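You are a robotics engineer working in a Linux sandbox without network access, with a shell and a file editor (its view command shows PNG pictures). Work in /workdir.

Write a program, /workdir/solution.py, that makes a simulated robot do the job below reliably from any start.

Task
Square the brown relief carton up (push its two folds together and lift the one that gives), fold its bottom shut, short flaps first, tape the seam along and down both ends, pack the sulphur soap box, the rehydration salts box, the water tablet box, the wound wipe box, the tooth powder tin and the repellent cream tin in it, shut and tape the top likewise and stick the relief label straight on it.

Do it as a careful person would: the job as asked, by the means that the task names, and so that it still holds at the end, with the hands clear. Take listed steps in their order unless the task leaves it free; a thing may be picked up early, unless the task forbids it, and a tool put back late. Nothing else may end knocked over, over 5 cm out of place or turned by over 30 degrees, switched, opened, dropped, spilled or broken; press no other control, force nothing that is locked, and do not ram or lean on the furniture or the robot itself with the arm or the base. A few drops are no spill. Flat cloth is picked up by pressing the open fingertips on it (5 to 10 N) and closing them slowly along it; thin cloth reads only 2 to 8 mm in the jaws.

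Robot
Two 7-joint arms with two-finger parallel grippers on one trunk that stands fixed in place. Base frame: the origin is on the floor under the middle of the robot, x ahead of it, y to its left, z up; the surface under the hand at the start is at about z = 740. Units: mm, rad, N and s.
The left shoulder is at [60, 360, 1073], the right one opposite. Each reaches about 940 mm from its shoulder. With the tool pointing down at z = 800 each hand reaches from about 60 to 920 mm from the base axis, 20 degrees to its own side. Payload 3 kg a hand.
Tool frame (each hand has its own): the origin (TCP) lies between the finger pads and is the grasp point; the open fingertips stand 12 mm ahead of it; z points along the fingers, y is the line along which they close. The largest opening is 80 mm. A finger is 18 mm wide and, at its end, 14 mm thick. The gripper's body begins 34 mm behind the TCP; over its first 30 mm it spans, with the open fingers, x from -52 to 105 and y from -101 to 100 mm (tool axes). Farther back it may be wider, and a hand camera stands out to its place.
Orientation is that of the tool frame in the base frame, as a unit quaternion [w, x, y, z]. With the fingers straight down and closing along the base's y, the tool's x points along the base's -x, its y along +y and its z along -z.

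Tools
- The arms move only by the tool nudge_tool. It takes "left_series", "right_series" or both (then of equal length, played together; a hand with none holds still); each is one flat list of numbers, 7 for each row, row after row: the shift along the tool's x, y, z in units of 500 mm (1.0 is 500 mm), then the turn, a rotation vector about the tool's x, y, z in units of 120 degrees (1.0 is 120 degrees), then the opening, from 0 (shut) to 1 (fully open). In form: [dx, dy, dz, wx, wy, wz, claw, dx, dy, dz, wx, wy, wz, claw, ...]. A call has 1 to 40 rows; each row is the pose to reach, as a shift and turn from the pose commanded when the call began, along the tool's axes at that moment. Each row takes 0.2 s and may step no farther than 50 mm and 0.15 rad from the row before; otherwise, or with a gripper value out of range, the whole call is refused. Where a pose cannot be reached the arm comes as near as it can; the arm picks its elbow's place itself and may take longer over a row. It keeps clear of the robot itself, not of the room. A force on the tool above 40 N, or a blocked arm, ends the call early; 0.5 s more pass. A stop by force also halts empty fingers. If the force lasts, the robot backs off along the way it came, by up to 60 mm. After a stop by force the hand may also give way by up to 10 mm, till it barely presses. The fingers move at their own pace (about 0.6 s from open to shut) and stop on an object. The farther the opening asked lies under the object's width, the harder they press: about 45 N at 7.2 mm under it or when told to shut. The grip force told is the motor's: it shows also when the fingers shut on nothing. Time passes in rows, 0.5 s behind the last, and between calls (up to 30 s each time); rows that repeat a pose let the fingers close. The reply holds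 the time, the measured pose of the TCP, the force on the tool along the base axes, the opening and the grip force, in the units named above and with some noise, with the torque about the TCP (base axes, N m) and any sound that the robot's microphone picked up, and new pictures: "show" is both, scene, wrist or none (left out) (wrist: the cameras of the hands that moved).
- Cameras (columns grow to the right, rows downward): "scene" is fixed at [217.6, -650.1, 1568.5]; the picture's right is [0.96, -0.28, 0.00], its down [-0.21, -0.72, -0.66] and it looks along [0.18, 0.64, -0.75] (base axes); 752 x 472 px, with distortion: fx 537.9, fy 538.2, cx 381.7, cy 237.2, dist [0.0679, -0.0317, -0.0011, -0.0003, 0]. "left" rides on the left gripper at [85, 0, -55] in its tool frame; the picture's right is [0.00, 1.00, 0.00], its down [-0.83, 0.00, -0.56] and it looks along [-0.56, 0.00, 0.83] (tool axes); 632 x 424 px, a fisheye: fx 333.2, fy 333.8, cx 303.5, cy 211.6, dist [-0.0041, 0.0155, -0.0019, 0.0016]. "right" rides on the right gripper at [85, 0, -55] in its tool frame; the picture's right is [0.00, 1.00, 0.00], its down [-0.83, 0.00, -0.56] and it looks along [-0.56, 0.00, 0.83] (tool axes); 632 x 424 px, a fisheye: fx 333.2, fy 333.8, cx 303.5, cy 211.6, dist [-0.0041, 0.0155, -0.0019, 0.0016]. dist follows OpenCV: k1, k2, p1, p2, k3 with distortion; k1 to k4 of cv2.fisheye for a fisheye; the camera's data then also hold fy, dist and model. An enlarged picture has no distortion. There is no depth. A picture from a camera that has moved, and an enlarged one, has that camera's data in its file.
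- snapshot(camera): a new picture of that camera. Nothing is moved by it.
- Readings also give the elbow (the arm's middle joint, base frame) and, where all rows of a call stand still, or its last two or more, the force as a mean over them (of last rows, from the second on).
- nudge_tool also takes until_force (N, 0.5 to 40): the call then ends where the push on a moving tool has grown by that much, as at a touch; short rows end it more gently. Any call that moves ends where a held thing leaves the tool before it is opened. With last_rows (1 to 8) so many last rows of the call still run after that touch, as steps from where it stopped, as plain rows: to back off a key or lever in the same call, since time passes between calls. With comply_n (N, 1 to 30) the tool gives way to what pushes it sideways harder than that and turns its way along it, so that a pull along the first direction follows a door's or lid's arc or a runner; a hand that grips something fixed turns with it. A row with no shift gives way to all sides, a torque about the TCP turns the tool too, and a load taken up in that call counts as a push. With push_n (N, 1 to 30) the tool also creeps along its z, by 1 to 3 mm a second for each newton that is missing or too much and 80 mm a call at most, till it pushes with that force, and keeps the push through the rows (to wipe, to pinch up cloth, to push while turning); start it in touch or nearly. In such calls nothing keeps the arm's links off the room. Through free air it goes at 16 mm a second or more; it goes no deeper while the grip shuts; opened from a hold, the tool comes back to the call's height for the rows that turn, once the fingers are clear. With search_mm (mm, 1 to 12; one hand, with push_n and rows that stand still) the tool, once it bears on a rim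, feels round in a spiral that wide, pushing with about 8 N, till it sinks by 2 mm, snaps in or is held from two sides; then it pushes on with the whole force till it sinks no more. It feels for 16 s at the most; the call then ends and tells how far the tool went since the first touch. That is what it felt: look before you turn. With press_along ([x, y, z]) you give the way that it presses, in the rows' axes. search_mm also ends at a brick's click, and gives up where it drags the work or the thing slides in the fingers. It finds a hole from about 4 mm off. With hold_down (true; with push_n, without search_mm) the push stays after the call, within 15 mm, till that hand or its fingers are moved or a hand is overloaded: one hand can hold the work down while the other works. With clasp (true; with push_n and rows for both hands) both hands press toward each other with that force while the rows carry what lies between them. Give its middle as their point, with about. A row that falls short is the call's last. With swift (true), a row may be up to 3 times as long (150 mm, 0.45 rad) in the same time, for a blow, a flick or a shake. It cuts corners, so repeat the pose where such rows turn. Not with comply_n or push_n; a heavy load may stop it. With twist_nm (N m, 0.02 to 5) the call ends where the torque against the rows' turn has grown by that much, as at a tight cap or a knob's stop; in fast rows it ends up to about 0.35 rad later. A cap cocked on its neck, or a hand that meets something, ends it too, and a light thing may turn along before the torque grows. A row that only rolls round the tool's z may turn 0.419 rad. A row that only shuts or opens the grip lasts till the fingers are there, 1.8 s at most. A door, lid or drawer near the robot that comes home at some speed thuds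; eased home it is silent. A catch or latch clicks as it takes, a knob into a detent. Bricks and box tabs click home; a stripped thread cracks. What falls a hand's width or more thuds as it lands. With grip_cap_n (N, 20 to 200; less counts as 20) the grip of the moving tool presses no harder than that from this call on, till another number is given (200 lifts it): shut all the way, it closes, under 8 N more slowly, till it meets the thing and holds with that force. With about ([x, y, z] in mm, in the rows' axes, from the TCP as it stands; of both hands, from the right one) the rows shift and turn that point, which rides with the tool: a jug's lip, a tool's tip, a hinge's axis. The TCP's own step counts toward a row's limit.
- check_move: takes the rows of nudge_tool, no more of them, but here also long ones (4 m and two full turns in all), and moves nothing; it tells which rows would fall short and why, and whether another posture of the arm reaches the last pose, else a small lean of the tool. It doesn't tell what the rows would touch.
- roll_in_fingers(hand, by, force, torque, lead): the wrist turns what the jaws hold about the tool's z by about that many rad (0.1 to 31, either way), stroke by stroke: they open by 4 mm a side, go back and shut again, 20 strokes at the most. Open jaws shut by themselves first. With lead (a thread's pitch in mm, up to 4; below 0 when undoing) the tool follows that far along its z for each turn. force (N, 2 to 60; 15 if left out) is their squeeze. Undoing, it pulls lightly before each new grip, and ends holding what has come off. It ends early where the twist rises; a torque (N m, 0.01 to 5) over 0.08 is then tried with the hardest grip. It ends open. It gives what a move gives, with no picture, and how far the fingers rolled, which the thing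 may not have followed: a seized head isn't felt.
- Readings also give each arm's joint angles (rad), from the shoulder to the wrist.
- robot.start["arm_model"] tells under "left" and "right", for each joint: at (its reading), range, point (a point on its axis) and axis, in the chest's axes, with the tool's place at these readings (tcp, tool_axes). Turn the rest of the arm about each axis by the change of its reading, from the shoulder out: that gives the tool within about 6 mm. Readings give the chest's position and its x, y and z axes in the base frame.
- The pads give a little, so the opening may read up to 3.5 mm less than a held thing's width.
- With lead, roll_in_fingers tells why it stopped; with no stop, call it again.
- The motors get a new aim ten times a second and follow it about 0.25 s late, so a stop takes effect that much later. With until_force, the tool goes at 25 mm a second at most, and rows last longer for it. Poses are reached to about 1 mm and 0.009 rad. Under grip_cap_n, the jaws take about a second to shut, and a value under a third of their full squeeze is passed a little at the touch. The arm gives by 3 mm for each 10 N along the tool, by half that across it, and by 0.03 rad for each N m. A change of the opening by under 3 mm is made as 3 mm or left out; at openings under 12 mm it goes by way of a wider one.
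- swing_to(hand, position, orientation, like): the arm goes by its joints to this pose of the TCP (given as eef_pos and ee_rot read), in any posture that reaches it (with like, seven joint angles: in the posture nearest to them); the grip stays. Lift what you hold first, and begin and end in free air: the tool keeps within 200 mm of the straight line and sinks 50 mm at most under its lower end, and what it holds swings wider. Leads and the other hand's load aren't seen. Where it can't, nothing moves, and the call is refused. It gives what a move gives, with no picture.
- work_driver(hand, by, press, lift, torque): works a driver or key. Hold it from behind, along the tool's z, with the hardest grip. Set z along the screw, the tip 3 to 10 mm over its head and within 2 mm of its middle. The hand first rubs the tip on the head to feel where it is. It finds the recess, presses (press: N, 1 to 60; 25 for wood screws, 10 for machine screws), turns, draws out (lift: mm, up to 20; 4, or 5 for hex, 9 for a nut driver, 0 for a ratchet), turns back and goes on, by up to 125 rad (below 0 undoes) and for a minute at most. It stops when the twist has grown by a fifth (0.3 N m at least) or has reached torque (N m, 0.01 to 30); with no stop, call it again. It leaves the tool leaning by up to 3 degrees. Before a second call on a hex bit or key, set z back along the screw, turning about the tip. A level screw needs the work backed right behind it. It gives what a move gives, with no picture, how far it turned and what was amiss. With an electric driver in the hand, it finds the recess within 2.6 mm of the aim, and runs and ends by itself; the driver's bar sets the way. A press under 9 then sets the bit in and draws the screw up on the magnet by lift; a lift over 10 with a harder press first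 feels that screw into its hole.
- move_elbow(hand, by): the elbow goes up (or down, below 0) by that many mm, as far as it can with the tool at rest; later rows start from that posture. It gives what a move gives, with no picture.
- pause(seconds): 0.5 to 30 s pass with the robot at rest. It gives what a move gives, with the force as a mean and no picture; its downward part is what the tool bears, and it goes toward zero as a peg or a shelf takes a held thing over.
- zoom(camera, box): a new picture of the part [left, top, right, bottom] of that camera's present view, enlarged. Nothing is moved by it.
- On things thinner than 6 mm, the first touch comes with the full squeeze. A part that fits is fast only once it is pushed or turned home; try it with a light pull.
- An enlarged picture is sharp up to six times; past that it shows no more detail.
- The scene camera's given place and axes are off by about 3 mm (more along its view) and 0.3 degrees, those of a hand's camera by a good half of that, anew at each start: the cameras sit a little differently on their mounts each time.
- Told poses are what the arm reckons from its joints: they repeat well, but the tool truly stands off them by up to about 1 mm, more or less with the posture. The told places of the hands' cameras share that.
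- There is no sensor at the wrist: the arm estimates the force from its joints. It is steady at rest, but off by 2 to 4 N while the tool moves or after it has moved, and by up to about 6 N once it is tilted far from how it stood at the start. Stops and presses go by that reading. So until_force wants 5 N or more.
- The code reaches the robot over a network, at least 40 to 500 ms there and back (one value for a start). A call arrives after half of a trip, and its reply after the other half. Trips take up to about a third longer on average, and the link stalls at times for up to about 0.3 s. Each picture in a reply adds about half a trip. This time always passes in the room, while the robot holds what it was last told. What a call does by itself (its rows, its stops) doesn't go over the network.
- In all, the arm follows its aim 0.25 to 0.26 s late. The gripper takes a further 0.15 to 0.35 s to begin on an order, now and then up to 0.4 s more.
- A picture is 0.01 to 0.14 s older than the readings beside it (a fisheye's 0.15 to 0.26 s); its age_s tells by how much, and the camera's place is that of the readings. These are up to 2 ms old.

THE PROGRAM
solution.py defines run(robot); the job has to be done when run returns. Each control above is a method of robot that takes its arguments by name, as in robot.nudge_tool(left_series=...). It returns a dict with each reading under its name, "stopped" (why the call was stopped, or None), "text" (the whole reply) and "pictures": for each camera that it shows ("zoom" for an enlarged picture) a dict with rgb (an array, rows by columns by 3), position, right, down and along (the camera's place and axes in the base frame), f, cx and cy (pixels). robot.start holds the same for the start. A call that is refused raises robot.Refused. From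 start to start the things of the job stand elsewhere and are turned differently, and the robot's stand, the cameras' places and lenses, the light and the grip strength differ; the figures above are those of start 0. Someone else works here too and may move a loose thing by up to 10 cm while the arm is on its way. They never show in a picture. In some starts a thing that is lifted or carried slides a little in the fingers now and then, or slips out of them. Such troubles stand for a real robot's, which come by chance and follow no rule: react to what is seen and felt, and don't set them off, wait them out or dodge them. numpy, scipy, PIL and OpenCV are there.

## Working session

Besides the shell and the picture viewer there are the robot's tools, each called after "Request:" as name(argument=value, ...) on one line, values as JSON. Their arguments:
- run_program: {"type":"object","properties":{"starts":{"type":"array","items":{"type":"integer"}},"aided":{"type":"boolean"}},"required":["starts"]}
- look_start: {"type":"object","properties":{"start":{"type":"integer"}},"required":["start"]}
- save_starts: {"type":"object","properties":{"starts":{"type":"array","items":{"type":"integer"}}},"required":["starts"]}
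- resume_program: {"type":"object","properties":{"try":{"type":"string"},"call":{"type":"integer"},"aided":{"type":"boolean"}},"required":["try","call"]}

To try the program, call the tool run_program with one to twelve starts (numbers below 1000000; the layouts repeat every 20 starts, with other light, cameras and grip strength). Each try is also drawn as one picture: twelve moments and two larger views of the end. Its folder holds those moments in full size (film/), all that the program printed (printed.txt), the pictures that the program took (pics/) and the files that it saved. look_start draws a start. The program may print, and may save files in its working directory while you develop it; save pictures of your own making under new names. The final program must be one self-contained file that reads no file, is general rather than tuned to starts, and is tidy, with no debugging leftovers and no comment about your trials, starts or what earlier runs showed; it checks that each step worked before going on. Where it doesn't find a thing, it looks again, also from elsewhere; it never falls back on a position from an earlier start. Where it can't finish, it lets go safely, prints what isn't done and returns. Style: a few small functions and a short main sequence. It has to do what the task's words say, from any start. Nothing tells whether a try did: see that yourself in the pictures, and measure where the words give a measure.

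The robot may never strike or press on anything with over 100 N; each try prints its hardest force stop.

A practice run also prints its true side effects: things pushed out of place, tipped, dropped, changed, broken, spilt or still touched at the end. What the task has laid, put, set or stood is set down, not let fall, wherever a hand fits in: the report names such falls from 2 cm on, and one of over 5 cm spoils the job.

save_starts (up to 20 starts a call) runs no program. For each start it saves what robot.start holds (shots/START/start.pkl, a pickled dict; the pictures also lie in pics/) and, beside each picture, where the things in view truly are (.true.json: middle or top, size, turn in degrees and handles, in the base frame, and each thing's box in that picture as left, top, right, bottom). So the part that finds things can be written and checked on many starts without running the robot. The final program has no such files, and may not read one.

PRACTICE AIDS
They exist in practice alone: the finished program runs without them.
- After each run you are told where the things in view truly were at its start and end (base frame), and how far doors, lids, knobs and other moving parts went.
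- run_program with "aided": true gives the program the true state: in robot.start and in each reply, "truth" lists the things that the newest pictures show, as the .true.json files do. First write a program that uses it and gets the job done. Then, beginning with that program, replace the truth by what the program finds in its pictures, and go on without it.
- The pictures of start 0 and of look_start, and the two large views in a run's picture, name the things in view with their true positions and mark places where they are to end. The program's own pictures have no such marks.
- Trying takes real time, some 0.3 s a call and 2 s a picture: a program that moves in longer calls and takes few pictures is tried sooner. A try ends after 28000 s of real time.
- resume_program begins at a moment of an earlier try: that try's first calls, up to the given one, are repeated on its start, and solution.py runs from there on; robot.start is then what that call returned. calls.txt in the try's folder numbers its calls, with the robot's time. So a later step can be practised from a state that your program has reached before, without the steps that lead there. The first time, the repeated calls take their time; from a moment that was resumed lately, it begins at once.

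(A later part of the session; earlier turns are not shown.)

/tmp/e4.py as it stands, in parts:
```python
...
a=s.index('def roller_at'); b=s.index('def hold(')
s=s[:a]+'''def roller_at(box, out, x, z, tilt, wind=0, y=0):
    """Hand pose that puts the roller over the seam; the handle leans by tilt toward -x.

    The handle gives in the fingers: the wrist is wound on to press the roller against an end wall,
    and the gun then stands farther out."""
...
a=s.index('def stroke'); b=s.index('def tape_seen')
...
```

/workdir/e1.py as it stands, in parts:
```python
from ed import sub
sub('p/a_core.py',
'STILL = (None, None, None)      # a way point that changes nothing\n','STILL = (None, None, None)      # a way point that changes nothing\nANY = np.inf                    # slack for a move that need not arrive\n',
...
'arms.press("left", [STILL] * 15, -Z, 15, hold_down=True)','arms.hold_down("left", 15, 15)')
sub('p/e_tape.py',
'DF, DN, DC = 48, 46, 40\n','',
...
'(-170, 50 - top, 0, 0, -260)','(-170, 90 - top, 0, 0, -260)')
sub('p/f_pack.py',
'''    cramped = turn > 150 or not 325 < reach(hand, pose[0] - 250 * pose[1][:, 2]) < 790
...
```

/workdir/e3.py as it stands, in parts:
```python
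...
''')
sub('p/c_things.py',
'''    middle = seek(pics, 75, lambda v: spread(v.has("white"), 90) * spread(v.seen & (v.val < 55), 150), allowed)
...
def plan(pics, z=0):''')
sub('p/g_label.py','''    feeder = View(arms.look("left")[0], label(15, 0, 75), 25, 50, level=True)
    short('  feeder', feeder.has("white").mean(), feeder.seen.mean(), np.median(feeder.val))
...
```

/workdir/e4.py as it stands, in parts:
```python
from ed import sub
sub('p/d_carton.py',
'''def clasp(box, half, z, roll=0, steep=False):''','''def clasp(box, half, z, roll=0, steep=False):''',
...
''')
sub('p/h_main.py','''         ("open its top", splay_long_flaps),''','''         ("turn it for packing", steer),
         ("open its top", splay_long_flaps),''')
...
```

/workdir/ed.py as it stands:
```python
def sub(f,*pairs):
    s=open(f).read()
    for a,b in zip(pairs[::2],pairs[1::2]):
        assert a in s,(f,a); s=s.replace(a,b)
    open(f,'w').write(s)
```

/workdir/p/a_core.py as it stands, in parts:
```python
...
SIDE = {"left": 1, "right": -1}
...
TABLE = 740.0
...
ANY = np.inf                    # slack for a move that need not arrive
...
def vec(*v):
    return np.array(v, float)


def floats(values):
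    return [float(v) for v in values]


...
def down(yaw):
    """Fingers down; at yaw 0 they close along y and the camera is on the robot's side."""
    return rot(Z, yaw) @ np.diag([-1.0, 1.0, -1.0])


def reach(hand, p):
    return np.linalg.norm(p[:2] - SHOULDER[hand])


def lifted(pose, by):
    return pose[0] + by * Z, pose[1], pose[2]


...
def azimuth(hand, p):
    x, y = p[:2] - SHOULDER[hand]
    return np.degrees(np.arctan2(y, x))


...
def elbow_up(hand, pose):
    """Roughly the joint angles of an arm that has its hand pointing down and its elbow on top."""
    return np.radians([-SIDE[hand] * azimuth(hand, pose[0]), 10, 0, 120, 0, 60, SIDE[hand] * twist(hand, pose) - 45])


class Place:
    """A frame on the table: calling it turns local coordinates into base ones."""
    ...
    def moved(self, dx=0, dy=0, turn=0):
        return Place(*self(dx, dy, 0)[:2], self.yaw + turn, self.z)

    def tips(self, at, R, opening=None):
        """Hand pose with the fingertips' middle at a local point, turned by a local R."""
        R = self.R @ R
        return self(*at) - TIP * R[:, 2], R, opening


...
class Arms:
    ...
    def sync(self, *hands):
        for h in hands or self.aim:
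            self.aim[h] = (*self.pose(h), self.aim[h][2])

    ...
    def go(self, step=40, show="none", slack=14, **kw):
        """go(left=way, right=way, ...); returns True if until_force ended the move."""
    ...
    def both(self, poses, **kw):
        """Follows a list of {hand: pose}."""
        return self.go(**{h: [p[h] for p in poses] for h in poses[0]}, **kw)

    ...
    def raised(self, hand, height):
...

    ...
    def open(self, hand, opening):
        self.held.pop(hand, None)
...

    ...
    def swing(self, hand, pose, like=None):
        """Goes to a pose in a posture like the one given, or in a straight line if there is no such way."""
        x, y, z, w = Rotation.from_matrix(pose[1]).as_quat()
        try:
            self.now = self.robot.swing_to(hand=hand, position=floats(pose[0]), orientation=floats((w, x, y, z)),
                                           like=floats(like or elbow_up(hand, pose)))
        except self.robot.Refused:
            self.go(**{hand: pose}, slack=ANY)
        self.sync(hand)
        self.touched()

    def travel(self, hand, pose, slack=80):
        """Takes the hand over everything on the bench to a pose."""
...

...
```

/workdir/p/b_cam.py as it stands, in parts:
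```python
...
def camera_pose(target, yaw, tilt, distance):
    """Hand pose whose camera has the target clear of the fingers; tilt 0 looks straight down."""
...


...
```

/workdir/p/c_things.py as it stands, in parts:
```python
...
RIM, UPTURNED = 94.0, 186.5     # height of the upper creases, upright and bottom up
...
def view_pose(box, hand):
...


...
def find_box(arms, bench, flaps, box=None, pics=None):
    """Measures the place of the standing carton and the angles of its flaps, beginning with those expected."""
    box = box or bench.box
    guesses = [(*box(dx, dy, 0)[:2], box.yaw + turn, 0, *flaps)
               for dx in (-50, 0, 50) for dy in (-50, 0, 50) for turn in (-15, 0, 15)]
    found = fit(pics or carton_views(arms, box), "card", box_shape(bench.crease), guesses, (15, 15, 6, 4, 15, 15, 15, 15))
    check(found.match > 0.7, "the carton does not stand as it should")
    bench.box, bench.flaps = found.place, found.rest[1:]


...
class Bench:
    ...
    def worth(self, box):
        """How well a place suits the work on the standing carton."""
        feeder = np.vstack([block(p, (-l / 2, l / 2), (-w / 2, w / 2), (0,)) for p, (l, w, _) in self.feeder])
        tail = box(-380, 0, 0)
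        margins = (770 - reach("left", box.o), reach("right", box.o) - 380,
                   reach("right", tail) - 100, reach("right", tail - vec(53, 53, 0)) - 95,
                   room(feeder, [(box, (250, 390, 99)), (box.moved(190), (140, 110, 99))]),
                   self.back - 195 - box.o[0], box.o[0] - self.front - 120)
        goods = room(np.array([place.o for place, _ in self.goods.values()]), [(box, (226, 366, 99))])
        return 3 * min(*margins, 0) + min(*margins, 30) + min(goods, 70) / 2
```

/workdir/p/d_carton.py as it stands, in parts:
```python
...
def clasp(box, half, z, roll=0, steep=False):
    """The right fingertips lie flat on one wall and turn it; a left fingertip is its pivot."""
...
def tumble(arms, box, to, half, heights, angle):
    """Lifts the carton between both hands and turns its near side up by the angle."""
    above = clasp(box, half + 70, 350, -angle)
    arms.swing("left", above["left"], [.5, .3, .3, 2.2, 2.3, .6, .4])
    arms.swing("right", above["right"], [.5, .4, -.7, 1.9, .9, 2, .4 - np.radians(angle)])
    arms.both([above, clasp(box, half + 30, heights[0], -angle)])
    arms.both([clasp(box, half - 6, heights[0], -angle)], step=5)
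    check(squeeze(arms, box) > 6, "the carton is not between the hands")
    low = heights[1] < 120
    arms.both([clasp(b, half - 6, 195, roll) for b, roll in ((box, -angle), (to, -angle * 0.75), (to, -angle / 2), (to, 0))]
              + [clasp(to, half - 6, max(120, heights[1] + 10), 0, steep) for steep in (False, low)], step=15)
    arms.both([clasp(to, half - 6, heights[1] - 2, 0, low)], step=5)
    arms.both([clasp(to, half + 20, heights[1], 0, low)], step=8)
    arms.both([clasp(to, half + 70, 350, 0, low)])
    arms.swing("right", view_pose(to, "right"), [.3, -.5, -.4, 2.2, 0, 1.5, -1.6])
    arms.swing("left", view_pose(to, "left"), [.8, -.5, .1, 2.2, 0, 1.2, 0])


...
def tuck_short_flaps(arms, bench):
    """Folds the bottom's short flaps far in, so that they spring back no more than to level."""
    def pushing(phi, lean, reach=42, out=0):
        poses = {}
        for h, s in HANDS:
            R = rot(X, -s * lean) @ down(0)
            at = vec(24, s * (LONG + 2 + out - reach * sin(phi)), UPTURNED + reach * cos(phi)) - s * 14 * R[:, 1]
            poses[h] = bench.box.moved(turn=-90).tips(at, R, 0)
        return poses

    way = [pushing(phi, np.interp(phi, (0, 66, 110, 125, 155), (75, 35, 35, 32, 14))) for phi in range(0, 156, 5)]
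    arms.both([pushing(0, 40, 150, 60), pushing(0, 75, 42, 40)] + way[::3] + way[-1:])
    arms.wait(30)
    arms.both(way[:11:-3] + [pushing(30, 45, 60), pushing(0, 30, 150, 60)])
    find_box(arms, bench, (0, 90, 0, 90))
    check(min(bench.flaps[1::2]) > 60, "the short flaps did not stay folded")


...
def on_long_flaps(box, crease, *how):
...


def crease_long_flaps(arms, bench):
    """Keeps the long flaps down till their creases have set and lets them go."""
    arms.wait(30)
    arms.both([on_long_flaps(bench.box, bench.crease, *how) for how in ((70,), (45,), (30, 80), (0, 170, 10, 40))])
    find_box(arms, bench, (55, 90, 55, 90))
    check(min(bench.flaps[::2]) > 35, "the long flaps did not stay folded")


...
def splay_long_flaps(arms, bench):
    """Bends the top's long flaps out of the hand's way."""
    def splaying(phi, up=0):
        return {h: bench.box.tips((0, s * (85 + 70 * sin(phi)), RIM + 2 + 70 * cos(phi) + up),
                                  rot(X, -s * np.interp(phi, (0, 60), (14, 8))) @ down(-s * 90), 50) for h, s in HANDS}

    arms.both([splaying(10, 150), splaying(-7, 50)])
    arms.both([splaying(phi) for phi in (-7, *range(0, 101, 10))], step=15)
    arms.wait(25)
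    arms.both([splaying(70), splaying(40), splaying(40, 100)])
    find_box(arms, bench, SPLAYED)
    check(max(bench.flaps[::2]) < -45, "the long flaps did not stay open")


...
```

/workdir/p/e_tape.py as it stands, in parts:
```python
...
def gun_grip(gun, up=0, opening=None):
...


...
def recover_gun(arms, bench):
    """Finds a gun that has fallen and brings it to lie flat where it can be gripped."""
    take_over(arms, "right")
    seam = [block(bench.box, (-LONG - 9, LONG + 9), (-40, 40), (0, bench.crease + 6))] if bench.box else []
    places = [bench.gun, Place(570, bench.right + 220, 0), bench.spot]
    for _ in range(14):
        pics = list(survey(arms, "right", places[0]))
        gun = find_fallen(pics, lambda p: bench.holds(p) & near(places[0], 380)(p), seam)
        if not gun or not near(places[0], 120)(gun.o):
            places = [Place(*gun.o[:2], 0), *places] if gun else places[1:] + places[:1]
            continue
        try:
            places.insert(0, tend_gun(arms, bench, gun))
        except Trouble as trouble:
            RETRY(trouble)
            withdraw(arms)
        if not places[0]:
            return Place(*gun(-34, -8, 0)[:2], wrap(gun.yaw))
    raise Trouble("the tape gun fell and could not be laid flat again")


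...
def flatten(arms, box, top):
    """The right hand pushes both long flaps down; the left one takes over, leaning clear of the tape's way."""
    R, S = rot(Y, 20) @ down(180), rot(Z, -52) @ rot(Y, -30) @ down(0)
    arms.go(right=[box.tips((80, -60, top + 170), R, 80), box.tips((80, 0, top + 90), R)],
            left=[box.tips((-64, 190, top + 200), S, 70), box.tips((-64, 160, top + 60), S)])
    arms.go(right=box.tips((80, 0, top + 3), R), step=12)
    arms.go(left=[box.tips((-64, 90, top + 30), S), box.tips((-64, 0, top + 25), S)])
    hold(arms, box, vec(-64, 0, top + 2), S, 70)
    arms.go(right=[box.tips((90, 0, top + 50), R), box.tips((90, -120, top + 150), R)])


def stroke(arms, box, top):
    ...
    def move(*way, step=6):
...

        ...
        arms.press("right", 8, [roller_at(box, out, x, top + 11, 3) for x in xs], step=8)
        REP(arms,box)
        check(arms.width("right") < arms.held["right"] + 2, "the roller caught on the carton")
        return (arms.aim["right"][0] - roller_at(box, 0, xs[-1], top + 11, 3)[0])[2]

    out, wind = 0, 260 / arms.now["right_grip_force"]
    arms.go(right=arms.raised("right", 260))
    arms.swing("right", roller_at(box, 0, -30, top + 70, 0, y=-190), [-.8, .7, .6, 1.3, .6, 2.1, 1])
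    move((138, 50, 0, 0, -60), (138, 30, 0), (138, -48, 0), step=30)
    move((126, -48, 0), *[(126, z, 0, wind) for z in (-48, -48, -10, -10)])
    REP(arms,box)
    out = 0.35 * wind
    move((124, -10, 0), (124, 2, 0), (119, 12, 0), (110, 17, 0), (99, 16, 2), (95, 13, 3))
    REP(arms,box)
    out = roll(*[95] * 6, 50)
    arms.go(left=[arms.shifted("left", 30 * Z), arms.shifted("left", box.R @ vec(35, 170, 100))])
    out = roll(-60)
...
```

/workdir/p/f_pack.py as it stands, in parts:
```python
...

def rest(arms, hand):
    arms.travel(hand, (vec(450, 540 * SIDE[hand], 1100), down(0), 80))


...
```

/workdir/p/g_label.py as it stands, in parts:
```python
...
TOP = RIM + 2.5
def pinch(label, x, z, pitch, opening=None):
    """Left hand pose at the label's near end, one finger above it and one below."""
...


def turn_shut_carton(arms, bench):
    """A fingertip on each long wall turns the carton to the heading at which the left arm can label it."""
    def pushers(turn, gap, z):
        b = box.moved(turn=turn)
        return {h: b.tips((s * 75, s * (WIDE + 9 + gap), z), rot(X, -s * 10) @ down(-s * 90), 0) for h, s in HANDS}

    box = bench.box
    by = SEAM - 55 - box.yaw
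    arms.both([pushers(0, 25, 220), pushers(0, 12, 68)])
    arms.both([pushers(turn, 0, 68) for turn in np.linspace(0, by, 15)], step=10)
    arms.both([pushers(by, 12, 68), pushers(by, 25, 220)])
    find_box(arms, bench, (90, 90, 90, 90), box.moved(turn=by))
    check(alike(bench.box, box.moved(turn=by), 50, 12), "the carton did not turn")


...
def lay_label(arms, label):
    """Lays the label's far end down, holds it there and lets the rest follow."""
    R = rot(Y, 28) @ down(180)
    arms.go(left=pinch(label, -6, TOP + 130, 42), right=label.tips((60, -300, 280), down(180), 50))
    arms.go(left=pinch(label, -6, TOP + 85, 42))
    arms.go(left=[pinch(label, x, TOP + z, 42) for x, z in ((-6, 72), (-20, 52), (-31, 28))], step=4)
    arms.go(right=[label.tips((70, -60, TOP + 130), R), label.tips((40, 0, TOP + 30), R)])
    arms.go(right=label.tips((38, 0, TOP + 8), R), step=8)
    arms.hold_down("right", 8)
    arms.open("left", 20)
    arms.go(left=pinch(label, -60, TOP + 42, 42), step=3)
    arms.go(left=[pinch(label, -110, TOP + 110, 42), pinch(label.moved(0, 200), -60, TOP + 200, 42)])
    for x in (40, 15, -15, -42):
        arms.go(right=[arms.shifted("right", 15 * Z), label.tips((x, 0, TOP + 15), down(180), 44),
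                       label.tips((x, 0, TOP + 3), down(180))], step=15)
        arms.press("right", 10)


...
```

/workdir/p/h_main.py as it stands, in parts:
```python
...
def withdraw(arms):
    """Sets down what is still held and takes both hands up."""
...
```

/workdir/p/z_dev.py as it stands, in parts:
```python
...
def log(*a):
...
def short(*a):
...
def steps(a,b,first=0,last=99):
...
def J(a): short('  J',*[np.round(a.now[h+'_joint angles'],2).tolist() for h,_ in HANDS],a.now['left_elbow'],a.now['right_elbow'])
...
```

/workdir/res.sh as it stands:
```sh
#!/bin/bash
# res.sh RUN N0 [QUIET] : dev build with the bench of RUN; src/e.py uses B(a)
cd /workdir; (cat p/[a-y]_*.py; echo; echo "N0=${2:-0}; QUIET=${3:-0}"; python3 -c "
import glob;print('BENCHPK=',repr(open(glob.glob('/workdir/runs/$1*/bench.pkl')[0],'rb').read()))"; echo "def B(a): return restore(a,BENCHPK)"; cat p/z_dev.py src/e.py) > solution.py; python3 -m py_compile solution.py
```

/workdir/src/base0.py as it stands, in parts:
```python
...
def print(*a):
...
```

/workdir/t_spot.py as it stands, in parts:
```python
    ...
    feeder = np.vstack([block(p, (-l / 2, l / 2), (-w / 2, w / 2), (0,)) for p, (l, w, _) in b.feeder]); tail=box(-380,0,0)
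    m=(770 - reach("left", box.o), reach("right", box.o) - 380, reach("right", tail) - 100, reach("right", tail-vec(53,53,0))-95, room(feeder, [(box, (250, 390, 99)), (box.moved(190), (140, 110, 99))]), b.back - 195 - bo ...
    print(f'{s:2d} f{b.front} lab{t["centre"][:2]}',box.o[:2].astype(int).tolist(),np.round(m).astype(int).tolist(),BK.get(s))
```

```bash
cd /workdir; cat > src/e.py <<'E'
def main(a):
    b=B(a); J(a)
    p=camera_pose(vec(524,-666,TABLE),azimuth('right',vec(524,-666,0)),np.interp(reach('right',vec(524,-666,0)),(350,700),(5,30)),400)
    short('like',np.round(elbow_up('right',p),2)); a.travel('right',p); J(a)
    g=gun_grip(Place(525,-665,-35.3),70,60); short('like',np.round(elbow_up('right',g),2))
    a.travel('right',g); J(a)
E
./res.sh 130_start26 192 0
```

```text
(no output)
```

Request:
resume_program(try="130_start26", call=192)

```text
start 26: the program ran to its end; ended at 515 s after 7 calls; force stops 0; side effects: relief carton back bottom is still touched; relief carton front bottom is still touched; picture: runs/131_start26/film.png
truly, at the start (base frame, mm): brown relief carton middle [471.0, -220.0, 742.0], turned -70.0 degrees; sulphur soap box middle [389.0, 59.0, 754.0], turned 168.0 degrees; brown relief carton inside top [434.0, -234.0, 838.0], turned -70.0 degrees; rehydration salts box middle [509.0, 73.0, 756.0], turned 154.0 degrees; water tablet box middle [388.0, 179.0, 752.0], turned -61.0 degrees; wound wipe box middle [517.0, -34.0, 755.0], turned 74.0 degrees; tooth powder tin middle [718.0, 177.0, 757.0], turned 107.0 degrees; repellent cream tin middle [639.0, 122.0, 754.0], turned -61.0 degrees; relief label middle [639.0, 7.0, 815.0], turned -103.0 degrees; brown relief carton left wall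 middle [466.0, -206.0, 749.0], turned to 2.0 degrees (shut 90.0, open 0.0); brown relief carton left top flap middle [551.0, -176.0, 749.0], turned to 0.0 degrees (shut 90.0, open 0.0); brown relief carton front top flap middle [559.0, -189.0, 742.0], turned to 0.0 degrees (shut 90.0, open 0.0); label feeder middle [666.0, 1.0, 777.0], turned -103.0 degrees; brown relief carton left bottom flap middle [381.0, -237.0, 749.0], turned to 0.0 degrees (shut 90.0, open 0.0); brown relief carton back wall middle [535.0, -399.0, 752.0], turned to 178.0 degrees (shut 90.0, open 0.0); brown relief carton front bottom flap middle [383.0, -252.0, 742.0], turned to 0.0 degrees (shut 90.0, open 0.0)
truly, at the end (base frame, mm): brown relief carton middle [406.0, -193.0, 881.0], turned -147.0 degrees; sulphur soap box middle [389.0, 59.0, 754.0], turned 168.0 degrees; rehydration salts box middle [509.0, 73.0, 756.0], turned 154.0 degrees; water tablet box middle [388.0, 179.0, 752.0], turned -61.0 degrees; wound wipe box middle [517.0, -34.0, 755.0], turned 74.0 degrees; tooth powder tin middle [718.0, 177.0, 757.0], turned 107.0 degrees; repellent cream tin middle [639.0, 122.0, 754.0], turned -61.0 degrees; relief label middle [639.0, 7.0, 815.0], turned -103.0 degrees; brown relief carton right bottom flap middle [406.0, -308.0, 923.0], turned to 90.0 degrees (shut 90.0, open 0.0); brown relief carton right wall middle [366.0, -335.0, 881.0], turned to 90.3 degrees (shut 90.0, open 0.0); brown relief carton front bottom flap middle [433.0, -233.0, 927.0], turned to 90.2 degrees (shut 90.0, open 0.0); red tape gun middle [524.0, -666.0, 769.0], turned -35.0 degrees; brown relief carton left bottom flap middle [513.0, -239.0, 923.0], turned to 90.0 degrees (shut 90.0, open 0.0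); brown relief carton back wall middle [513.0, -354.0, 881.0], turned to 89.7 degrees (shut 90.0, open 0.0); brown relief carton right top flap middle [366.0, -335.0, 791.0], turned to -0.0 degrees (shut 90.0, open 0.0); brown relief carton left wall middle [554.0, -212.0, 881.0], turned to 90.3 degrees (shut 90.0, open 0.0)
truly, parts that move: brown relief carton left wall turns from 90 (shut) to 0 (open) degrees: 2 at the start, 2 to 134.8 on the way, 90.3 at the end; brown relief carton left top flap turns from 90 (shut) to 0 (open) degrees: 0 at the start, 0 to 0 on the way, 0 at the end; brown relief carton front top flap turns from 90 (shut) to 0 (open) degrees: 0 at the start, 0 to 1.3 on the way, 0.8 at the end; brown relief carton left bottom flap turns from 90 (shut) to 0 (open) degrees: 0 at the start, 0 to 146.9 on the way, 90 at the end; brown relief carton back wall turns from 90 (shut) to 0 (open) degrees: 178 at the start, 45.2 to 178 on the way, 89.7 at the end; brown relief carton front bottom flap turns from 90 (shut) to 0 (open) degrees: 0 at the start, -0.1 to 90.2 on the way, 90.2 at the end; brown relief carton back bottom flap turns from 90 (shut) to 0 (open) degrees: 0 at the start, 0 to 90.2 on the way, 90.2 at the end; brown relief carton right bottom flap turns from 90 (shut) to 0 (open) degrees: -0 at the start, -0 to 146 on the way, 90 at the end
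```

```bash
cd /workdir; cut -c1-200 runs/131_start26/log.txt; python3 -c "
from kin import *
print(np.round(M['right']['range'],2).tolist())"
```

```text
  J [-1.38, -0.76, 2.41, 1.65, 0.11, 0.55, 0.88] [-0.27, -0.38, -0.13, 2.05, 0.17, 1.56, -1.97] [65.2, 92.0, 1259.2] [18.0, -360.0, 1397.0]
like [-0.58  0.17  0.    2.09  0.    1.05  0.  ]
193[506] r[457,-496,1228] F[0,0,-3] q[-0.3,-0.4,-0.1,2.1,0.2,1.6,-2.0] 
194[510]S r[478,-636,1055] F[0,0,0] q[-0.5,-0.1,-0.1,2.2,-0.0,1.1,0.0] 
195[510] r[479,-636,1055] F[0,0,0] q[-0.5,-0.1,-0.1,2.2,-0.0,1.1,0.0] 
  J [-1.38, -0.76, 2.41, 1.65, 0.11, 0.55, 0.88] [-0.53, -0.08, -0.05, 2.18, -0.0, 1.11, 0.0] [65.2, 92.0, 1259.2] [108.0, -393.2, 1393.9]
like [-0.62  0.17  0.    2.09  0.    1.05  0.  ]
196[511] r[479,-636,1055] F[0,0,0] q[-0.5,-0.1,-0.1,2.2,-0.0,1.1,0.0] 
REFUSED 197 swing_to right it found no way there; nothing moved
197[513] r[478,-655,1010] F[-2,0,0] q[-0.5,-0.1,-0.1,2.5,-0.0,0.5,0.0] 
198[515] r[477,-656,841] F[-1,0,-1] q[-0.6,0.3,-0.0,2.5,0.2,-0.0,-0.2] 
  J [-1.38, -0.76, 2.41, 1.65, 0.11, 0.55, 0.88] [-0.56, 0.3, -0.02, 2.54, 0.2, -0.02, -0.16] [64.8, 91.0, 1259.1] [204.0, -452.1, 1350.9]
[[-2.86, 2.86], [-1.73, 1.73], [-2.86, 2.86], [0.1, 3.04], [-2.86, 2.86], [-0.58, 3.12], [-3.65, 2.08]]
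```

```bash
cd /workdir; grep -h REFUSED runs/1[0-2]*/short.txt | wc -l; grep REFUSED runs/1[12]*/short.txt | cut -c6-90 | tail -12; cat > src/e.py <<'E'
def SW(a,pose,like,tag):
    x,y,z,w=Rotation.from_matrix(pose[1]).as_quat(); kw={} if like is None else {'like':floats(like)}
    try: a.now=a.robot.swing_to(hand='right',position=floats(pose[0]),orientation=floats((w,x,y,z)),**kw); a.sync('right'); short(tag,'ok'); return True
    except a.robot.Refused as e: short(tag,'no')
def main(a):
    b=B(a); c=vec(524,-666,TABLE)
    p=camera_pose(c,azimuth('right',c),np.interp(reach('right',c),(350,700),(5,30)),400)
    g=gun_grip(Place(525,-665,-35.3),240,60)
    for tag,pose,like in (('same',g,elbow_up('right',g)),('none',g,None),('exact',g,[-0.5,-0.1,-0.1,2.5,-0.0,0.5,0.0]),('higher',lifted(g,50),elbow_up('right',g))):
        a.travel('right',p); SW(a,pose,like,tag)
    a.go(left=a.raised('left',350),slack=ANY); a.travel('right',p); SW(a,g,elbow_up('right',g),'left up')
    a.travel('left',view_pose(Place(458,-273,34),'left')); a.travel('right',p); SW(a,g,elbow_up('right',g),'left away')
E
./res.sh 130_start26 192 0
```

```text
7
112_start8/short.txt:REFUSED 407 swing_to left it found no way there; nothing moved
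113_start18/short.txt:REFUSED 116 swing_to right it found no way there; nothing moved
113_start19/short.txt:REFUSED 209 swing_to right it found no way there; nothing moved
```

Request:
resume_program(try="130_start26", call=192)

```text
start 26: the program ran to its end; ended at 543 s after 28 calls; force stops 0; side effects: none; picture: runs/132_start26/film.png
truly, at the start (base frame, mm): brown relief carton middle [471.0, -220.0, 742.0], turned -70.0 degrees; sulphur soap box middle [389.0, 59.0, 754.0], turned 168.0 degrees; brown relief carton inside top [434.0, -234.0, 838.0], turned -70.0 degrees; rehydration salts box middle [509.0, 73.0, 756.0], turned 154.0 degrees; water tablet box middle [388.0, 179.0, 752.0], turned -61.0 degrees; wound wipe box middle [517.0, -34.0, 755.0], turned 74.0 degrees; tooth powder tin middle [718.0, 177.0, 757.0], turned 107.0 degrees; repellent cream tin middle [639.0, 122.0, 754.0], turned -61.0 degrees; relief label middle [639.0, 7.0, 815.0], turned -103.0 degrees; brown relief carton left wall middle [466.0, -206.0, 749.0], turned to 2.0 degrees (shut 90.0, open 0.0); brown relief carton left top flap middle [551.0, -176.0, 749.0], turned to 0.0 degrees (shut 90.0, open 0.0); brown relief carton front top flap middle [559.0, -189.0, 742.0], turned to 0.0 degrees (shut 90.0, open 0.0); label feeder middle [666.0, 1.0, 777.0], turned -103.0 degrees; brown relief carton left bottom flap middle [381.0, -237.0, 749.0], turned to 0.0 degrees (shut 90.0, open 0.0); brown relief carton back wall middle [535.0, -399.0, 752.0], turned to 178.0 degrees (shut 90.0, open 0.0); brown relief carton front bottom flap middle [383.0, -252.0, 742.0], turned to 0.0 degrees (shut 90.0, open 0.0)
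truly, at the end (base frame, mm): brown relief carton middle [406.0, -192.0, 881.0], turned -147.0 degrees; sulphur soap box middle [389.0, 59.0, 754.0], turned 168.0 degrees; brown relief carton inside top [459.0, -273.0, 921.0], turned -147.0 degrees; rehydration salts box middle [509.0, 73.0, 756.0], turned 154.0 degrees; wound wipe box middle [517.0, -34.0, 755.0], turned 74.0 degrees; tooth powder tin middle [718.0, 177.0, 757.0], turned 107.0 degrees; repellent cream tin middle [639.0, 122.0, 754.0], turned -61.0 degrees; relief label middle [639.0, 7.0, 815.0], turned -103.0 degrees; red tape gun middle [524.0, -666.0, 769.0], turned -35.0 degrees; brown relief carton front bottom flap middle [427.0, -225.0, 956.0], turned to 53.6 degrees (shut 90.0, open 0.0); brown relief carton back wall middle [512.0, -354.0, 881.0], turned to 89.7 degrees (shut 90.0, open 0.0); brown relief carton back bottom flap middle [491.0, -322.0, 956.0], turned to 53.6 degrees (shut 90.0, open 0.0); brown relief carton right wall middle [365.0, -334.0, 881.0], turned to 90.3 degrees (shut 90.0, open 0.0); brown relief carton right bottom flap middle [406.0, -307.0, 924.0], turned to 89.4 degrees (shut 90.0, open 0.0); brown relief carton back top flap middle [512.0, -353.0, 788.0], turned to 1.1 degrees (shut 90.0, open 0.0); brown relief carton left bottom flap middle [513.0, -239.0, 923.0], turned to 89.9 degrees (shut 90.0, open 0.0)
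truly, parts that move: brown relief carton left wall turns from 90 (shut) to 0 (open) degrees: 2 at the start, 2 to 90.3 on the way, 90.3 at the end; brown relief carton left top flap turns from 90 (shut) to 0 (open) degrees: 0 at the start, 0 to 0 on the way, 0 at the end; brown relief carton front top flap turns from 90 (shut) to 0 (open) degrees: 0 at the start, 0 to 0 on the way, 0 at the end; brown relief carton left bottom flap turns from 90 (shut) to 0 (open) degrees: 0 at the start, 0 to 90 on the way, 89.9 at the end; brown relief carton back wall turns from 90 (shut) to 0 (open) degrees: 178 at the start, 89.7 to 178 on the way, 89.7 at the end; brown relief carton front bottom flap turns from 90 (shut) to 0 (open) degrees: 0 at the start, 0 to 90.2 on the way, 53.6 at the end; brown relief carton right bottom flap turns from 90 (shut) to 0 (open) degrees: 90 at the start, 89.4 to 90 on the way, 89.4 at the end; brown relief carton right wall turns from 90 (shut) to 0 (open) degrees: 90.3 at the start, 90.3 to 90.3 on the way, 90.3 at the end
```

```bash
cd /workdir; cut -c1-130 runs/132_start26/log.txt | grep -E "S r|S l|ok|no$|REFUSED"
```

```text
194[510]S r[478,-636,1055] F[0,0,0] q[-0.5,-0.1,-0.1,2.2,-0.0,1.1,0.0] 
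REFUSED 196 swing_to right it found no way there; nothing moved
same no
197[513]S r[478,-636,1055] F[0,0,0] q[-0.5,-0.1,-0.1,2.2,-0.0,1.1,0.0] 
199[515]S r[477,-655,1010] F[-1,-1,0] q[-0.7,-0.1,0.0,2.5,0.0,0.5,-0.0] 
none ok
201[518]S r[478,-636,1056] F[-1,0,0] q[-0.6,-0.1,0.1,2.2,0.0,1.1,-0.0] 
203[521]S r[477,-655,1010] F[1,0,-1] q[-0.5,-0.1,-0.1,2.5,-0.0,0.5,0.0] 
exact ok
205[523]S r[478,-636,1055] F[-2,-2,0] q[-0.5,-0.1,-0.1,2.2,-0.0,1.1,0.0] 
REFUSED 207 swing_to right it found no way there; nothing moved
higher no
209[528]S r[479,-637,1055] F[-2,-1,0] q[-0.5,-0.1,-0.1,2.2,0.0,1.1,0.0] 
211[531]S r[477,-655,1011] F[0,0,0] q[-0.9,-0.2,0.3,2.5,0.1,0.5,-0.1] 
left up ok
213[536]S l[329,-90,1227] F[-2,1,-2] q[1.0,-0.3,0.0,2.0,-0.0,1.1,0.1] 
216[540]S r[478,-636,1055] F[-2,-1,-2] q[-0.6,-0.1,0.0,2.2,0.0,1.1,-0.0] 
218[543]S r[477,-655,1010] F[0,0,0] q[-0.9,-0.2,0.3,2.5,0.1,0.5,-0.1] 
left away ok
```

```bash
cd /workdir; cat > t_flip.py <<'E'
import glob,re,sys,collections
C=collections.defaultdict(dict)
for f in sorted(sum((glob.glob(f'runs/{r}_*/log.txt') for r in sys.argv[1:]),[])):
    step='';s=f.split('start')[1].split('/')[0]
    for l in open(f):
        if l.startswith('>> '): step=l[3:].split('@')[0]
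        for h,q in re.findall(r' ([lr])\[[^\]]*\] F\[[^\]]*\](?: w[\d.]+)? q\[([^\]]*)\]',l):
            q=eval(q)
            if abs(q[2])>1.2: C[step,h][s]=max(C[step,h].get(s,0),abs(q[2]))
for k,v in C.items(): print(k,v)
E
python3 t_flip.py 125 126; awk '/>> tape the bottom/,/stroke/' runs/125_start13/log.txt | cut -c1-170 | head -16
```

```text
('lay the tape gun ready ', 'r') {'13': 1.9, '4': 1.4}
('pack the goods ', 'l') {'14': 2.1}
('tape the bottom ', 'r') {'18': 2.3, '19': 2.4, '2': 1.5}
('tape the top ', 'l') {'18': 1.4, '19': 1.3, '12': 2.5, '9': 2.5}
('tape the top ', 'r') {'19': 2.2}
('make room for the carton ', 'l') {'0': 2.3}
('tape the bottom ', 'l') {'0': 2.1, '2': 1.7}
('turn the carton upright ', 'r') {'1': 1.3}
>> tape the bottom @84
85[292] l[336,-100,1149] F[0,1,-1] q[0.7,-0.3,0.4,2.3,-0.3,0.8,0.9] r[592,-252,1123] F[0,1,1] q[0.3,0.2,-0.1,1.7,-0.0,1.6,-3.3] 
86[294] l[348,-131,1000] F[-1,0,-2] q[0.5,0.1,0.5,2.3,-0.8,0.5,1.4] r[569,-179,1032] F[2,1,0] q[0.4,0.2,-0.0,1.8,-0.1,1.4,-3.3] 
87[296] r[569,-179,947] F[2,2,8] q[0.4,0.3,0.0,1.9,-0.1,1.2,-3.3] 
88[298] l[440,-262,964] F[0,1,-1] q[0.7,0.6,0.5,1.7,-0.9,0.7,1.4] 
89[299] l[440,-262,948] F[-1,1,1] q[0.7,0.6,0.5,1.7,-1.0,0.7,1.4] 
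90[302] l[441,-263,943] F[1,2,13] q[0.7,0.6,0.4,1.7,-1.0,0.7,1.4] 
91[304] r[645,-272,1092] F[-1,2,-1] q[0.3,0.3,-0.1,1.5,-0.1,1.6,-3.6] 
92[307] r[464,-184,1185] F[0,1,-2] q[0.3,-0.4,0.2,2.3,-0.3,1.3,-1.6] 
93[308] r[464,-184,1186] F[1,1,-2] q[0.3,-0.4,0.2,2.3,-0.3,1.3,-1.6] 
94[311] r[499,-452,1227] F[1,1,-1] q[0.1,-0.3,-0.4,2.0,0.1,1.5,-1.8] 
95[312] r[499,-452,1227] F[1,2,0] q[0.1,-0.3,-0.4,2.0,0.1,1.5,-1.8] 
  fit@95 carton (499,-230,34.9) [2, 94, 99, 91, 95] 0.83 | C[448,-149,881] y-146 t90 I[502,-229,921] fbf 90 kbf 90 kw 91 lbf 90 rbf 90 rw 89
> take_gun @95
96[313] r[499,-452,1227] F[1,2,0] q[0.1,-0.3,-0.4,2.0,0.1,1.5,-1.8] 
97[317]S r[480,-621,1056] F[-2,1,0] q[-0.5,-0.1,-0.1,2.2,-0.0,1.1,0.0] 
```

```bash
cd /workdir; awk '/>> tape the bottom/,/>> lay the tape gun aside/' runs/125_start19/log.txt | grep -vE "rep|TEXT|fit@" | sed -E 's/ F\[[^]]*\]//g' | cut -c1-150 | head -44
```

```text
>> tape the bottom @174
175[410] l[389,-88,1148] q[0.6,-0.2,0.4,2.2,-0.3,0.7,0.8] r[644,-242,1123] q[0.2,0.4,-0.0,1.4,-0.1,1.7,-3.3] 
176[411] l[403,-119,1000] q[0.5,0.1,0.4,2.3,-0.8,0.5,1.3] r[620,-168,1032] q[0.3,0.4,0.1,1.6,-0.1,1.5,-3.3] 
177[414] r[621,-169,947] q[0.3,0.5,0.1,1.7,-0.1,1.3,-3.3] 
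178[415] l[494,-250,965] q[0.7,0.6,0.4,1.6,-0.9,0.7,1.3] 
179[416] l[493,-251,948] q[0.7,0.6,0.4,1.6,-0.9,0.7,1.3] 
180[418] l[493,-251,943] q[0.7,0.6,0.4,1.6,-0.9,0.7,1.3] 
181[420] r[696,-263,1091] q[0.2,0.5,-0.0,1.2,-0.1,1.7,-3.5] 
182[424] r[516,-174,1184] q[0.3,-0.3,0.2,2.1,-0.4,1.2,-1.6] 
183[424] r[516,-174,1185] q[0.3,-0.3,0.2,2.1,-0.4,1.2,-1.6] 
184[427] r[550,-442,1229] q[0.1,-0.2,-0.3,1.9,0.2,1.5,-1.8] 
185[428] r[550,-441,1229] q[0.1,-0.2,-0.3,1.9,0.2,1.5,-1.8] 
> take_gun @185
186[429] r[550,-441,1229] q[0.1,-0.2,-0.3,1.9,0.2,1.5,-1.8] 
187[432]S r[537,-674,1044] q[-0.4,0.1,-0.1,2.1,0.0,0.9,-0.0] 
188[433] r[537,-672,1046] q[-0.4,0.1,-0.1,2.1,0.0,0.9,-0.0] 
189[433] r[537,-673,1046] q[-0.4,0.1,-0.1,2.1,0.0,0.9,-0.0] 
190[434] r[537,-673,1046] q[-0.4,0.1,-0.1,2.1,0.0,0.9,-0.0] 
191[436]S r[574,-747,1010] q[-0.6,0.2,-0.1,2.0,0.3,0.7,-0.9] 
192[438] r[574,-748,842] q[-0.6,0.5,0.0,2.0,0.5,0.4,-1.1] 
193[439] r[573,-747,839] q[-0.6,0.5,0.0,2.0,0.5,0.4,-1.1] 
194[440] r[574,-748,816] q[-0.7,0.6,0.0,2.0,0.5,0.3,-1.1] 
195[442] r[574,-747,771] q[-0.7,0.7,0.1,2.0,0.6,0.3,-1.2] 
196[444] r[573,-747,771] w22.0 q[-0.7,0.7,0.1,2.0,0.6,0.3,-1.2] 
197[446] r[573,-747,801] w22.0 q[-0.7,0.6,0.0,2.0,0.5,0.3,-1.1] 
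> stroke @197
198[447] r[574,-748,1000] w22.0 q[-0.6,0.3,-0.1,2.0,0.3,0.7,-0.9] 
199[451]S r[658,-368,1183] w22.0 q[-0.7,0.9,0.8,0.9,0.5,2.2,1.3] 
200[455] r[690,-116,1066] w22.0 q[-0.4,1.0,0.9,1.2,0.5,1.6,1.3] 
201[458] r[682,-122,1104] w25.3 q[-0.5,0.9,0.9,1.2,0.5,1.7,1.4] 
202[461] r[646,-145,1132] w22.0 q[-0.6,0.8,1.0,1.4,0.6,1.6,1.2] 
203[464] r[609,-171,1131] w22.0 q[-0.8,0.7,1.0,1.6,0.6,1.6,1.1] 
204[466] l[426,-90,1036] q[0.5,-0.0,0.4,2.3,-0.6,0.5,1.1] 
205[469] r[518,-232,1131] w22.0 q[-1.1,0.3,1.1,2.0,0.7,1.8,0.9] 
206[472] l[596,-138,977] q[0.4,0.5,0.4,1.7,-0.2,0.6,-0.1] 
207[473] l[595,-139,946] q[0.4,0.6,0.3,1.7,-0.2,0.5,-0.1] 
208[475] l[596,-139,943] q[0.4,0.6,0.3,1.7,-0.2,0.5,-0.1] 
209[477] r[482,-257,1131] w22.0 q[-1.2,0.1,1.1,2.1,0.8,1.9,0.8] 
  z 3.5 11.9 22.1
210[480] r[338,-355,1062] w22.0 q[-1.4,-0.2,0.8,2.5,0.8,2.1,-0.7] 
211[484] r[321,-367,1036] w22.0 q[-1.4,-0.1,0.8,2.6,0.7,2.0,-0.7] 
212[486] r[321,-367,1001] w25.8 q[-1.3,-0.0,0.7,2.6,0.7,1.9,-0.9] 
213[487] r[333,-358,1017] w26.2 q[-1.3,-0.1,0.8,2.6,0.7,1.9,-0.8] 
214[489] r[345,-350,1031] w26.4 q[-1.3,-0.1,0.8,2.5,0.8,2.0,-0.7] 
```

```bash
cd /workdir; python3 - <<'E'
from ed import sub
sub('p/a_core.py',
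'''        """Goes to a pose in a posture like the one given, or in a straight line if there is no such way."""
        x, y, z, w = Rotation.from_matrix(pose[1]).as_quat()
        try:
            self.now = self.robot.swing_to(hand=hand, position=floats(pose[0]), orientation=floats((w, x, y, z)),
                                           like=floats(like or elbow_up(hand, pose)))
        except self.robot.Refused:
            self.go(**{hand: pose}, slack=ANY)
''','''        """Goes to a pose in a posture like the one given; with no such way, it goes straight and changes posture there."""
        x, y, z, w = Rotation.from_matrix(pose[1]).as_quat()
        by_joints = partial(self.robot.swing_to, hand=hand, position=floats(pose[0]), orientation=floats((w, x, y, z)),
                            like=floats(like or elbow_up(hand, pose)))
        try:
            self.now = by_joints()
        except self.robot.Refused:
            self.go(**{hand: pose}, slack=ANY)
            with suppress(self.robot.Refused):
                self.now = by_joints()
''')
sub('p/e_tape.py',
'''    arms.go(right=[box.tips((80, -60, top + 170), R, 80), box.tips((80, 0, top + 90), R)],
            left=[box.tips((-64, 190, top + 200), S, 70), box.tips((-64, 160, top + 60), S)])
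''','''    arms.swing("left", box.tips((-64, 170, top + 100), S), [.5, .1, .5, 2.3, -.7, .5, 1.3])
    arms.go(right=[box.tips((80, -60, top + 170), R, 80), box.tips((80, 0, top + 90), R)],
            left=box.tips((-64, 160, top + 60), S, 70))
''',
'move((138, 50, 0, 0, -60), (138, 30, 0)','move((100, 50, 0, 0, -60), (138, 30, 0)')
sub('p/c_things.py',
'''        margins = (770 - reach("left", box.o), reach("right", box.o) - 380,
''','''        margins = (770 - reach("left", box.o), reach("right", box.o) - 380, 705 - reach("right", box(106, -207, 0)),
''','for turn in (-15, 0, 15)]','for turn in range(-30, 31, 15)]')
sub('p/g_label.py',
'''    arms.both([pushers(turn, 0, 68) for turn in np.linspace(0, by, 15)], step=10)
    arms.both([pushers(by, 12, 68), pushers(by, 25, 220)])
''','''    bench.box = box.moved(turn=by / 2)
    arms.both([pushers(turn, 0, 68) for turn in np.linspace(0, by, 15)], step=10)
    arms.both([pushers(by, 12, 68), pushers(by, 25, 220)], slack=80)
''','''pinch(label.moved(0, 200), -60, TOP + 200, 42)])''','''pinch(label.moved(0, 200), -60, TOP + 200, 42)], slack=80)''')
sub('p/d_carton.py',
'arms.both([clasp(to, half + 70, 350, 0, low)])','arms.both([clasp(to, half + 70, 350, 0, low)], slack=80)',
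'pushing(0, 30, 150, 60)])','pushing(0, 30, 150, 60)], slack=80)',
'''    arms.both([on_long_flaps(bench.box, bench.crease, *how) for how in ((70,), (45,), (30, 80), (0, 170, 10, 40))])
''','''    way = (70,), (45,), (30, 80), (0, 170, 10, 40)
    arms.both([on_long_flaps(bench.box, bench.crease, *how) for how in way], slack=80)
''','splaying(40, 100)])','splaying(40, 100)], slack=80)')
sub('p/f_pack.py','''def rest(arms, hand):
    arms.travel(hand, (vec(450, 540 * SIDE[hand], 1100), down(0), 80))
''','''def rest(arms, hand):
    arms.travel(hand, (vec(450, 540 * SIDE[hand], 1100), down(0), 80), ANY)
''')
sub('p/h_main.py','tries=4','tries=5','''            withdraw(arms)
            if bench.box:''','''            withdraw(arms)
            for hand in "right", "left":
                rest(arms, hand)
            if bench.box:''')
E
sed -i 's/m=(770 - reach("left", box.o), reach("right", box.o) - 380,/m=(770 - reach("left", box.o), reach("right", box.o) - 380, 705 - reach("right", box(106, -207, 0)),/' t_spot.py; python3 t_spot.py | cut -c1-100
cat > src/e.py <<'E'
def main(a):
    b=B(a); b.box=Place(458,-272,34); b.crease=UPTURNED; b.flaps=(55,90,55,90); b.gun=Place(524,-666,-35)
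    withdraw(a); rest(a,'right'); rest(a,'left'); find_box(a,b,b.flaps); steps(a,b,7,8)
E
./res.sh 130_start26 177 0
```

```text
 0 f220 lab[541.0, 164.0] [490, -166] [91, 92, 69, 12, -7, 34, 1, 150] (686.0, '(490,-167,33.0) wort
 1 f220 lab[453.0, 59.0] [460, -261] [31, 32, 103, 35, 68, 37, 31, 120] (686.0, '(464,-270,33.0) wor
 2 f370 lab[655.0, -25.0] [500, -255] [14, 72, 63, 58, 74, 14, 103, 10] (798.0, '(502,-254,33.0) wor
 3 f220 lab[516.0, 116.0] [470, -214] [65, 55, 93, 10, 25, 34, 5, 130] (670.0, '(470,-214,33.0) wort
 4 f320 lab[639.0, 122.0] [500, -208] [52, 86, 62, 33, 33, 81, 107, 60] (802.0, '(510,-199,33.0) wor
 5 f370 lab[682.0, 171.0] [530, -159] [70, 131, 28, 51, 20, 72, 141, 40] (866.0, '(582,-159,33.0) wo
 6 f320 lab[639.0, 7.0] [460, -273] [21, 29, 103, 45, 80, 48, 143, 20] (798.0, '(460,-273,33.0) wort
 7 f220 lab[516.0, 116.0] [470, -214] [65, 55, 93, 10, 25, 34, 5, 130] (670.0, '(470,-213,33.0) wort
 8 f220 lab[516.0, -34.0] [440, -294] [14, 6, 121, 54, 99, 9, 35, 100] (670.0, '(440,-294,33.0) wort
 9 f320 lab[616.0, 66.0] [470, -254] [32, 43, 93, 36, 64, 66, 105, 30] (770.0, '(500,-233,33.0) wort
10 f270 lab[586.0, 12.0] [460, -258] [34, 33, 103, 33, 65, 38, 99, 70] (754.0, '(462,-258,33.0) wort
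11 f220 lab[516.0, 66.0] [450, -254] [43, 24, 113, 24, 60, 34, 25, 110] (670.0, '(460,-264,33.0) wor
12 f220 lab[508.0, 59.0] [460, -261] [31, 32, 103, 35, 68, 32, 63, 120] (718.0, '(470,-262,33.0) wor
13 f320 lab[628.0, 98.0] [490, -222] [46, 72, 73, 31, 40, 74, 57, 50] (742.0, '(500,-229,33.0) worth
14 f320 lab[634.0, 172.0] [530, -158] [71, 132, 28, 51, 19, 76, 105, 90] (830.0, '(550,-147,33.0) wo
15 f320 lab[626.0, -37.0] [460, -277] [18, 29, 102, 48, 84, 24, 151, 20] (806.0, '(470,-268,33.0) wo
16 f370 lab[666.0, 116.0] [520, -214] [34, 103, 43, 54, 49, 74, 111, 30] (826.0, '(522,-214,33.0) wo
17 f220 lab[516.0, 16.0] [450, -274] [26, 19, 113, 40, 80, 17, 29, 110] (674.0, '(450,-283,33.0) wor
18 f420 lab[716.0, 16.0] [550, -224] [8, 129, 13, 85, 76, 24, 133, 10] (878.0, '(550,-214,33.0) wort
19 f420 lab[744.0, 12.0] [550, -218] [12, 130, 13, 83, 72, 11, 137, 10] (882.0, '(550,-217,33.0) wor
```

Request:
resume_program(try="130_start26", call=177)

```text
start 26: the program ran to its end; ended at 614 s after 65 calls; force stops 0; side effects: none; picture: runs/133_start26/film.png
truly, at the start (base frame, mm): brown relief carton middle [471.0, -220.0, 742.0], turned -70.0 degrees; sulphur soap box middle [389.0, 59.0, 754.0], turned 168.0 degrees; brown relief carton inside top [434.0, -234.0, 838.0], turned -70.0 degrees; rehydration salts box middle [509.0, 73.0, 756.0], turned 154.0 degrees; water tablet box middle [388.0, 179.0, 752.0], turned -61.0 degrees; wound wipe box middle [517.0, -34.0, 755.0], turned 74.0 degrees; tooth powder tin middle [718.0, 177.0, 757.0], turned 107.0 degrees; repellent cream tin middle [639.0, 122.0, 754.0], turned -61.0 degrees; relief label middle [639.0, 7.0, 815.0], turned -103.0 degrees; brown relief carton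 left wall middle [466.0, -206.0, 749.0], turned to 2.0 degrees (shut 90.0, open 0.0); brown relief carton left top flap middle [551.0, -176.0, 749.0], turned to 0.0 degrees (shut 90.0, open 0.0); brown relief carton front top flap middle [559.0, -189.0, 742.0], turned to 0.0 degrees (shut 90.0, open 0.0); label feeder middle [666.0, 1.0, 777.0], turned -103.0 degrees; brown relief carton left bottom flap middle [381.0, -237.0, 749.0], turned to 0.0 degrees (shut 90.0, open 0.0); brown relief carton back wall middle [535.0, -399.0, 752.0], turned to 178.0 degrees (shut 90.0, open 0.0); brown relief carton front bottom flap middle [383.0, -252.0, 742.0], turned to 0.0 degrees (shut 90.0, open 0.0)
truly, at the end (base frame, mm): brown relief carton middle [406.0, -194.0, 881.0], turned -145.0 degrees; sulphur soap box middle [389.0, 59.0, 754.0], turned 168.0 degrees; brown relief carton inside top [461.0, -273.0, 921.0], turned -145.0 degrees; rehydration salts box middle [509.0, 73.0, 756.0], turned 154.0 degrees; water tablet box middle [388.0, 179.0, 752.0], turned -61.0 degrees; wound wipe box middle [517.0, -34.0, 755.0], turned 74.0 degrees; tooth powder tin middle [718.0, 177.0, 757.0], turned 107.0 degrees; repellent cream tin middle [639.0, 122.0, 754.0], turned -61.0 degrees; relief label middle [639.0, 7.0, 815.0], turned -103.0 degrees; brown relief carton left bottom flap middle [514.0, -237.0, 923.0], turned to 90.0 degrees (shut 90.0, open 0.0); brown relief carton right bottom flap middle [409.0, -309.0, 923.0], turned to 90.0 degrees (shut 90.0, open 0.0); brown relief carton left wall middle [553.0, -209.0, 881.0], turned to 90.3 degrees (shut 90.0, open 0.0); brown relief carton right wall middle [370.0, -337.0, 881.0], turned to 90.3 degrees (shut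 90.0, open 0.0); brown relief carton front bottom flap middle [433.0, -234.0, 927.0], turned to 90.3 degrees (shut 90.0, open 0.0); brown relief carton back bottom flap middle [490.0, -313.0, 927.0], turned to 90.1 degrees (shut 90.0, open 0.0); brown relief carton back wall middle [518.0, -352.0, 881.0], turned to 89.7 degrees (shut 90.0, open 0.0)
truly, parts that move: brown relief carton left wall turns from 90 (shut) to 0 (open) degrees: 2 at the start, 2 to 134.8 on the way, 90.3 at the end; brown relief carton left top flap turns from 90 (shut) to 0 (open) degrees: 0 at the start, 0 to 0 on the way, 0 at the end; brown relief carton front top flap turns from 90 (shut) to 0 (open) degrees: 0 at the start, 0 to 2.1 on the way, 2.1 at the end; brown relief carton left bottom flap turns from 90 (shut) to 0 (open) degrees: 0 at the start, 0 to 146.9 on the way, 90 at the end; brown relief carton back wall turns from 90 (shut) to 0 (open) degrees: 178 at the start, 45.2 to 178 on the way, 89.7 at the end; brown relief carton front bottom flap turns from 90 (shut) to 0 (open) degrees: 0 at the start, -0.1 to 90.3 on the way, 90.3 at the end; brown relief carton back bottom flap turns from 90 (shut) to 0 (open) degrees: 0 at the start, 0 to 90.3 on the way, 90.1 at the end; brown relief carton right bottom flap turns from 90 (shut) to 0 (open) degrees: -0 at the start, -0 to 146 on the way, 90 at the end
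```

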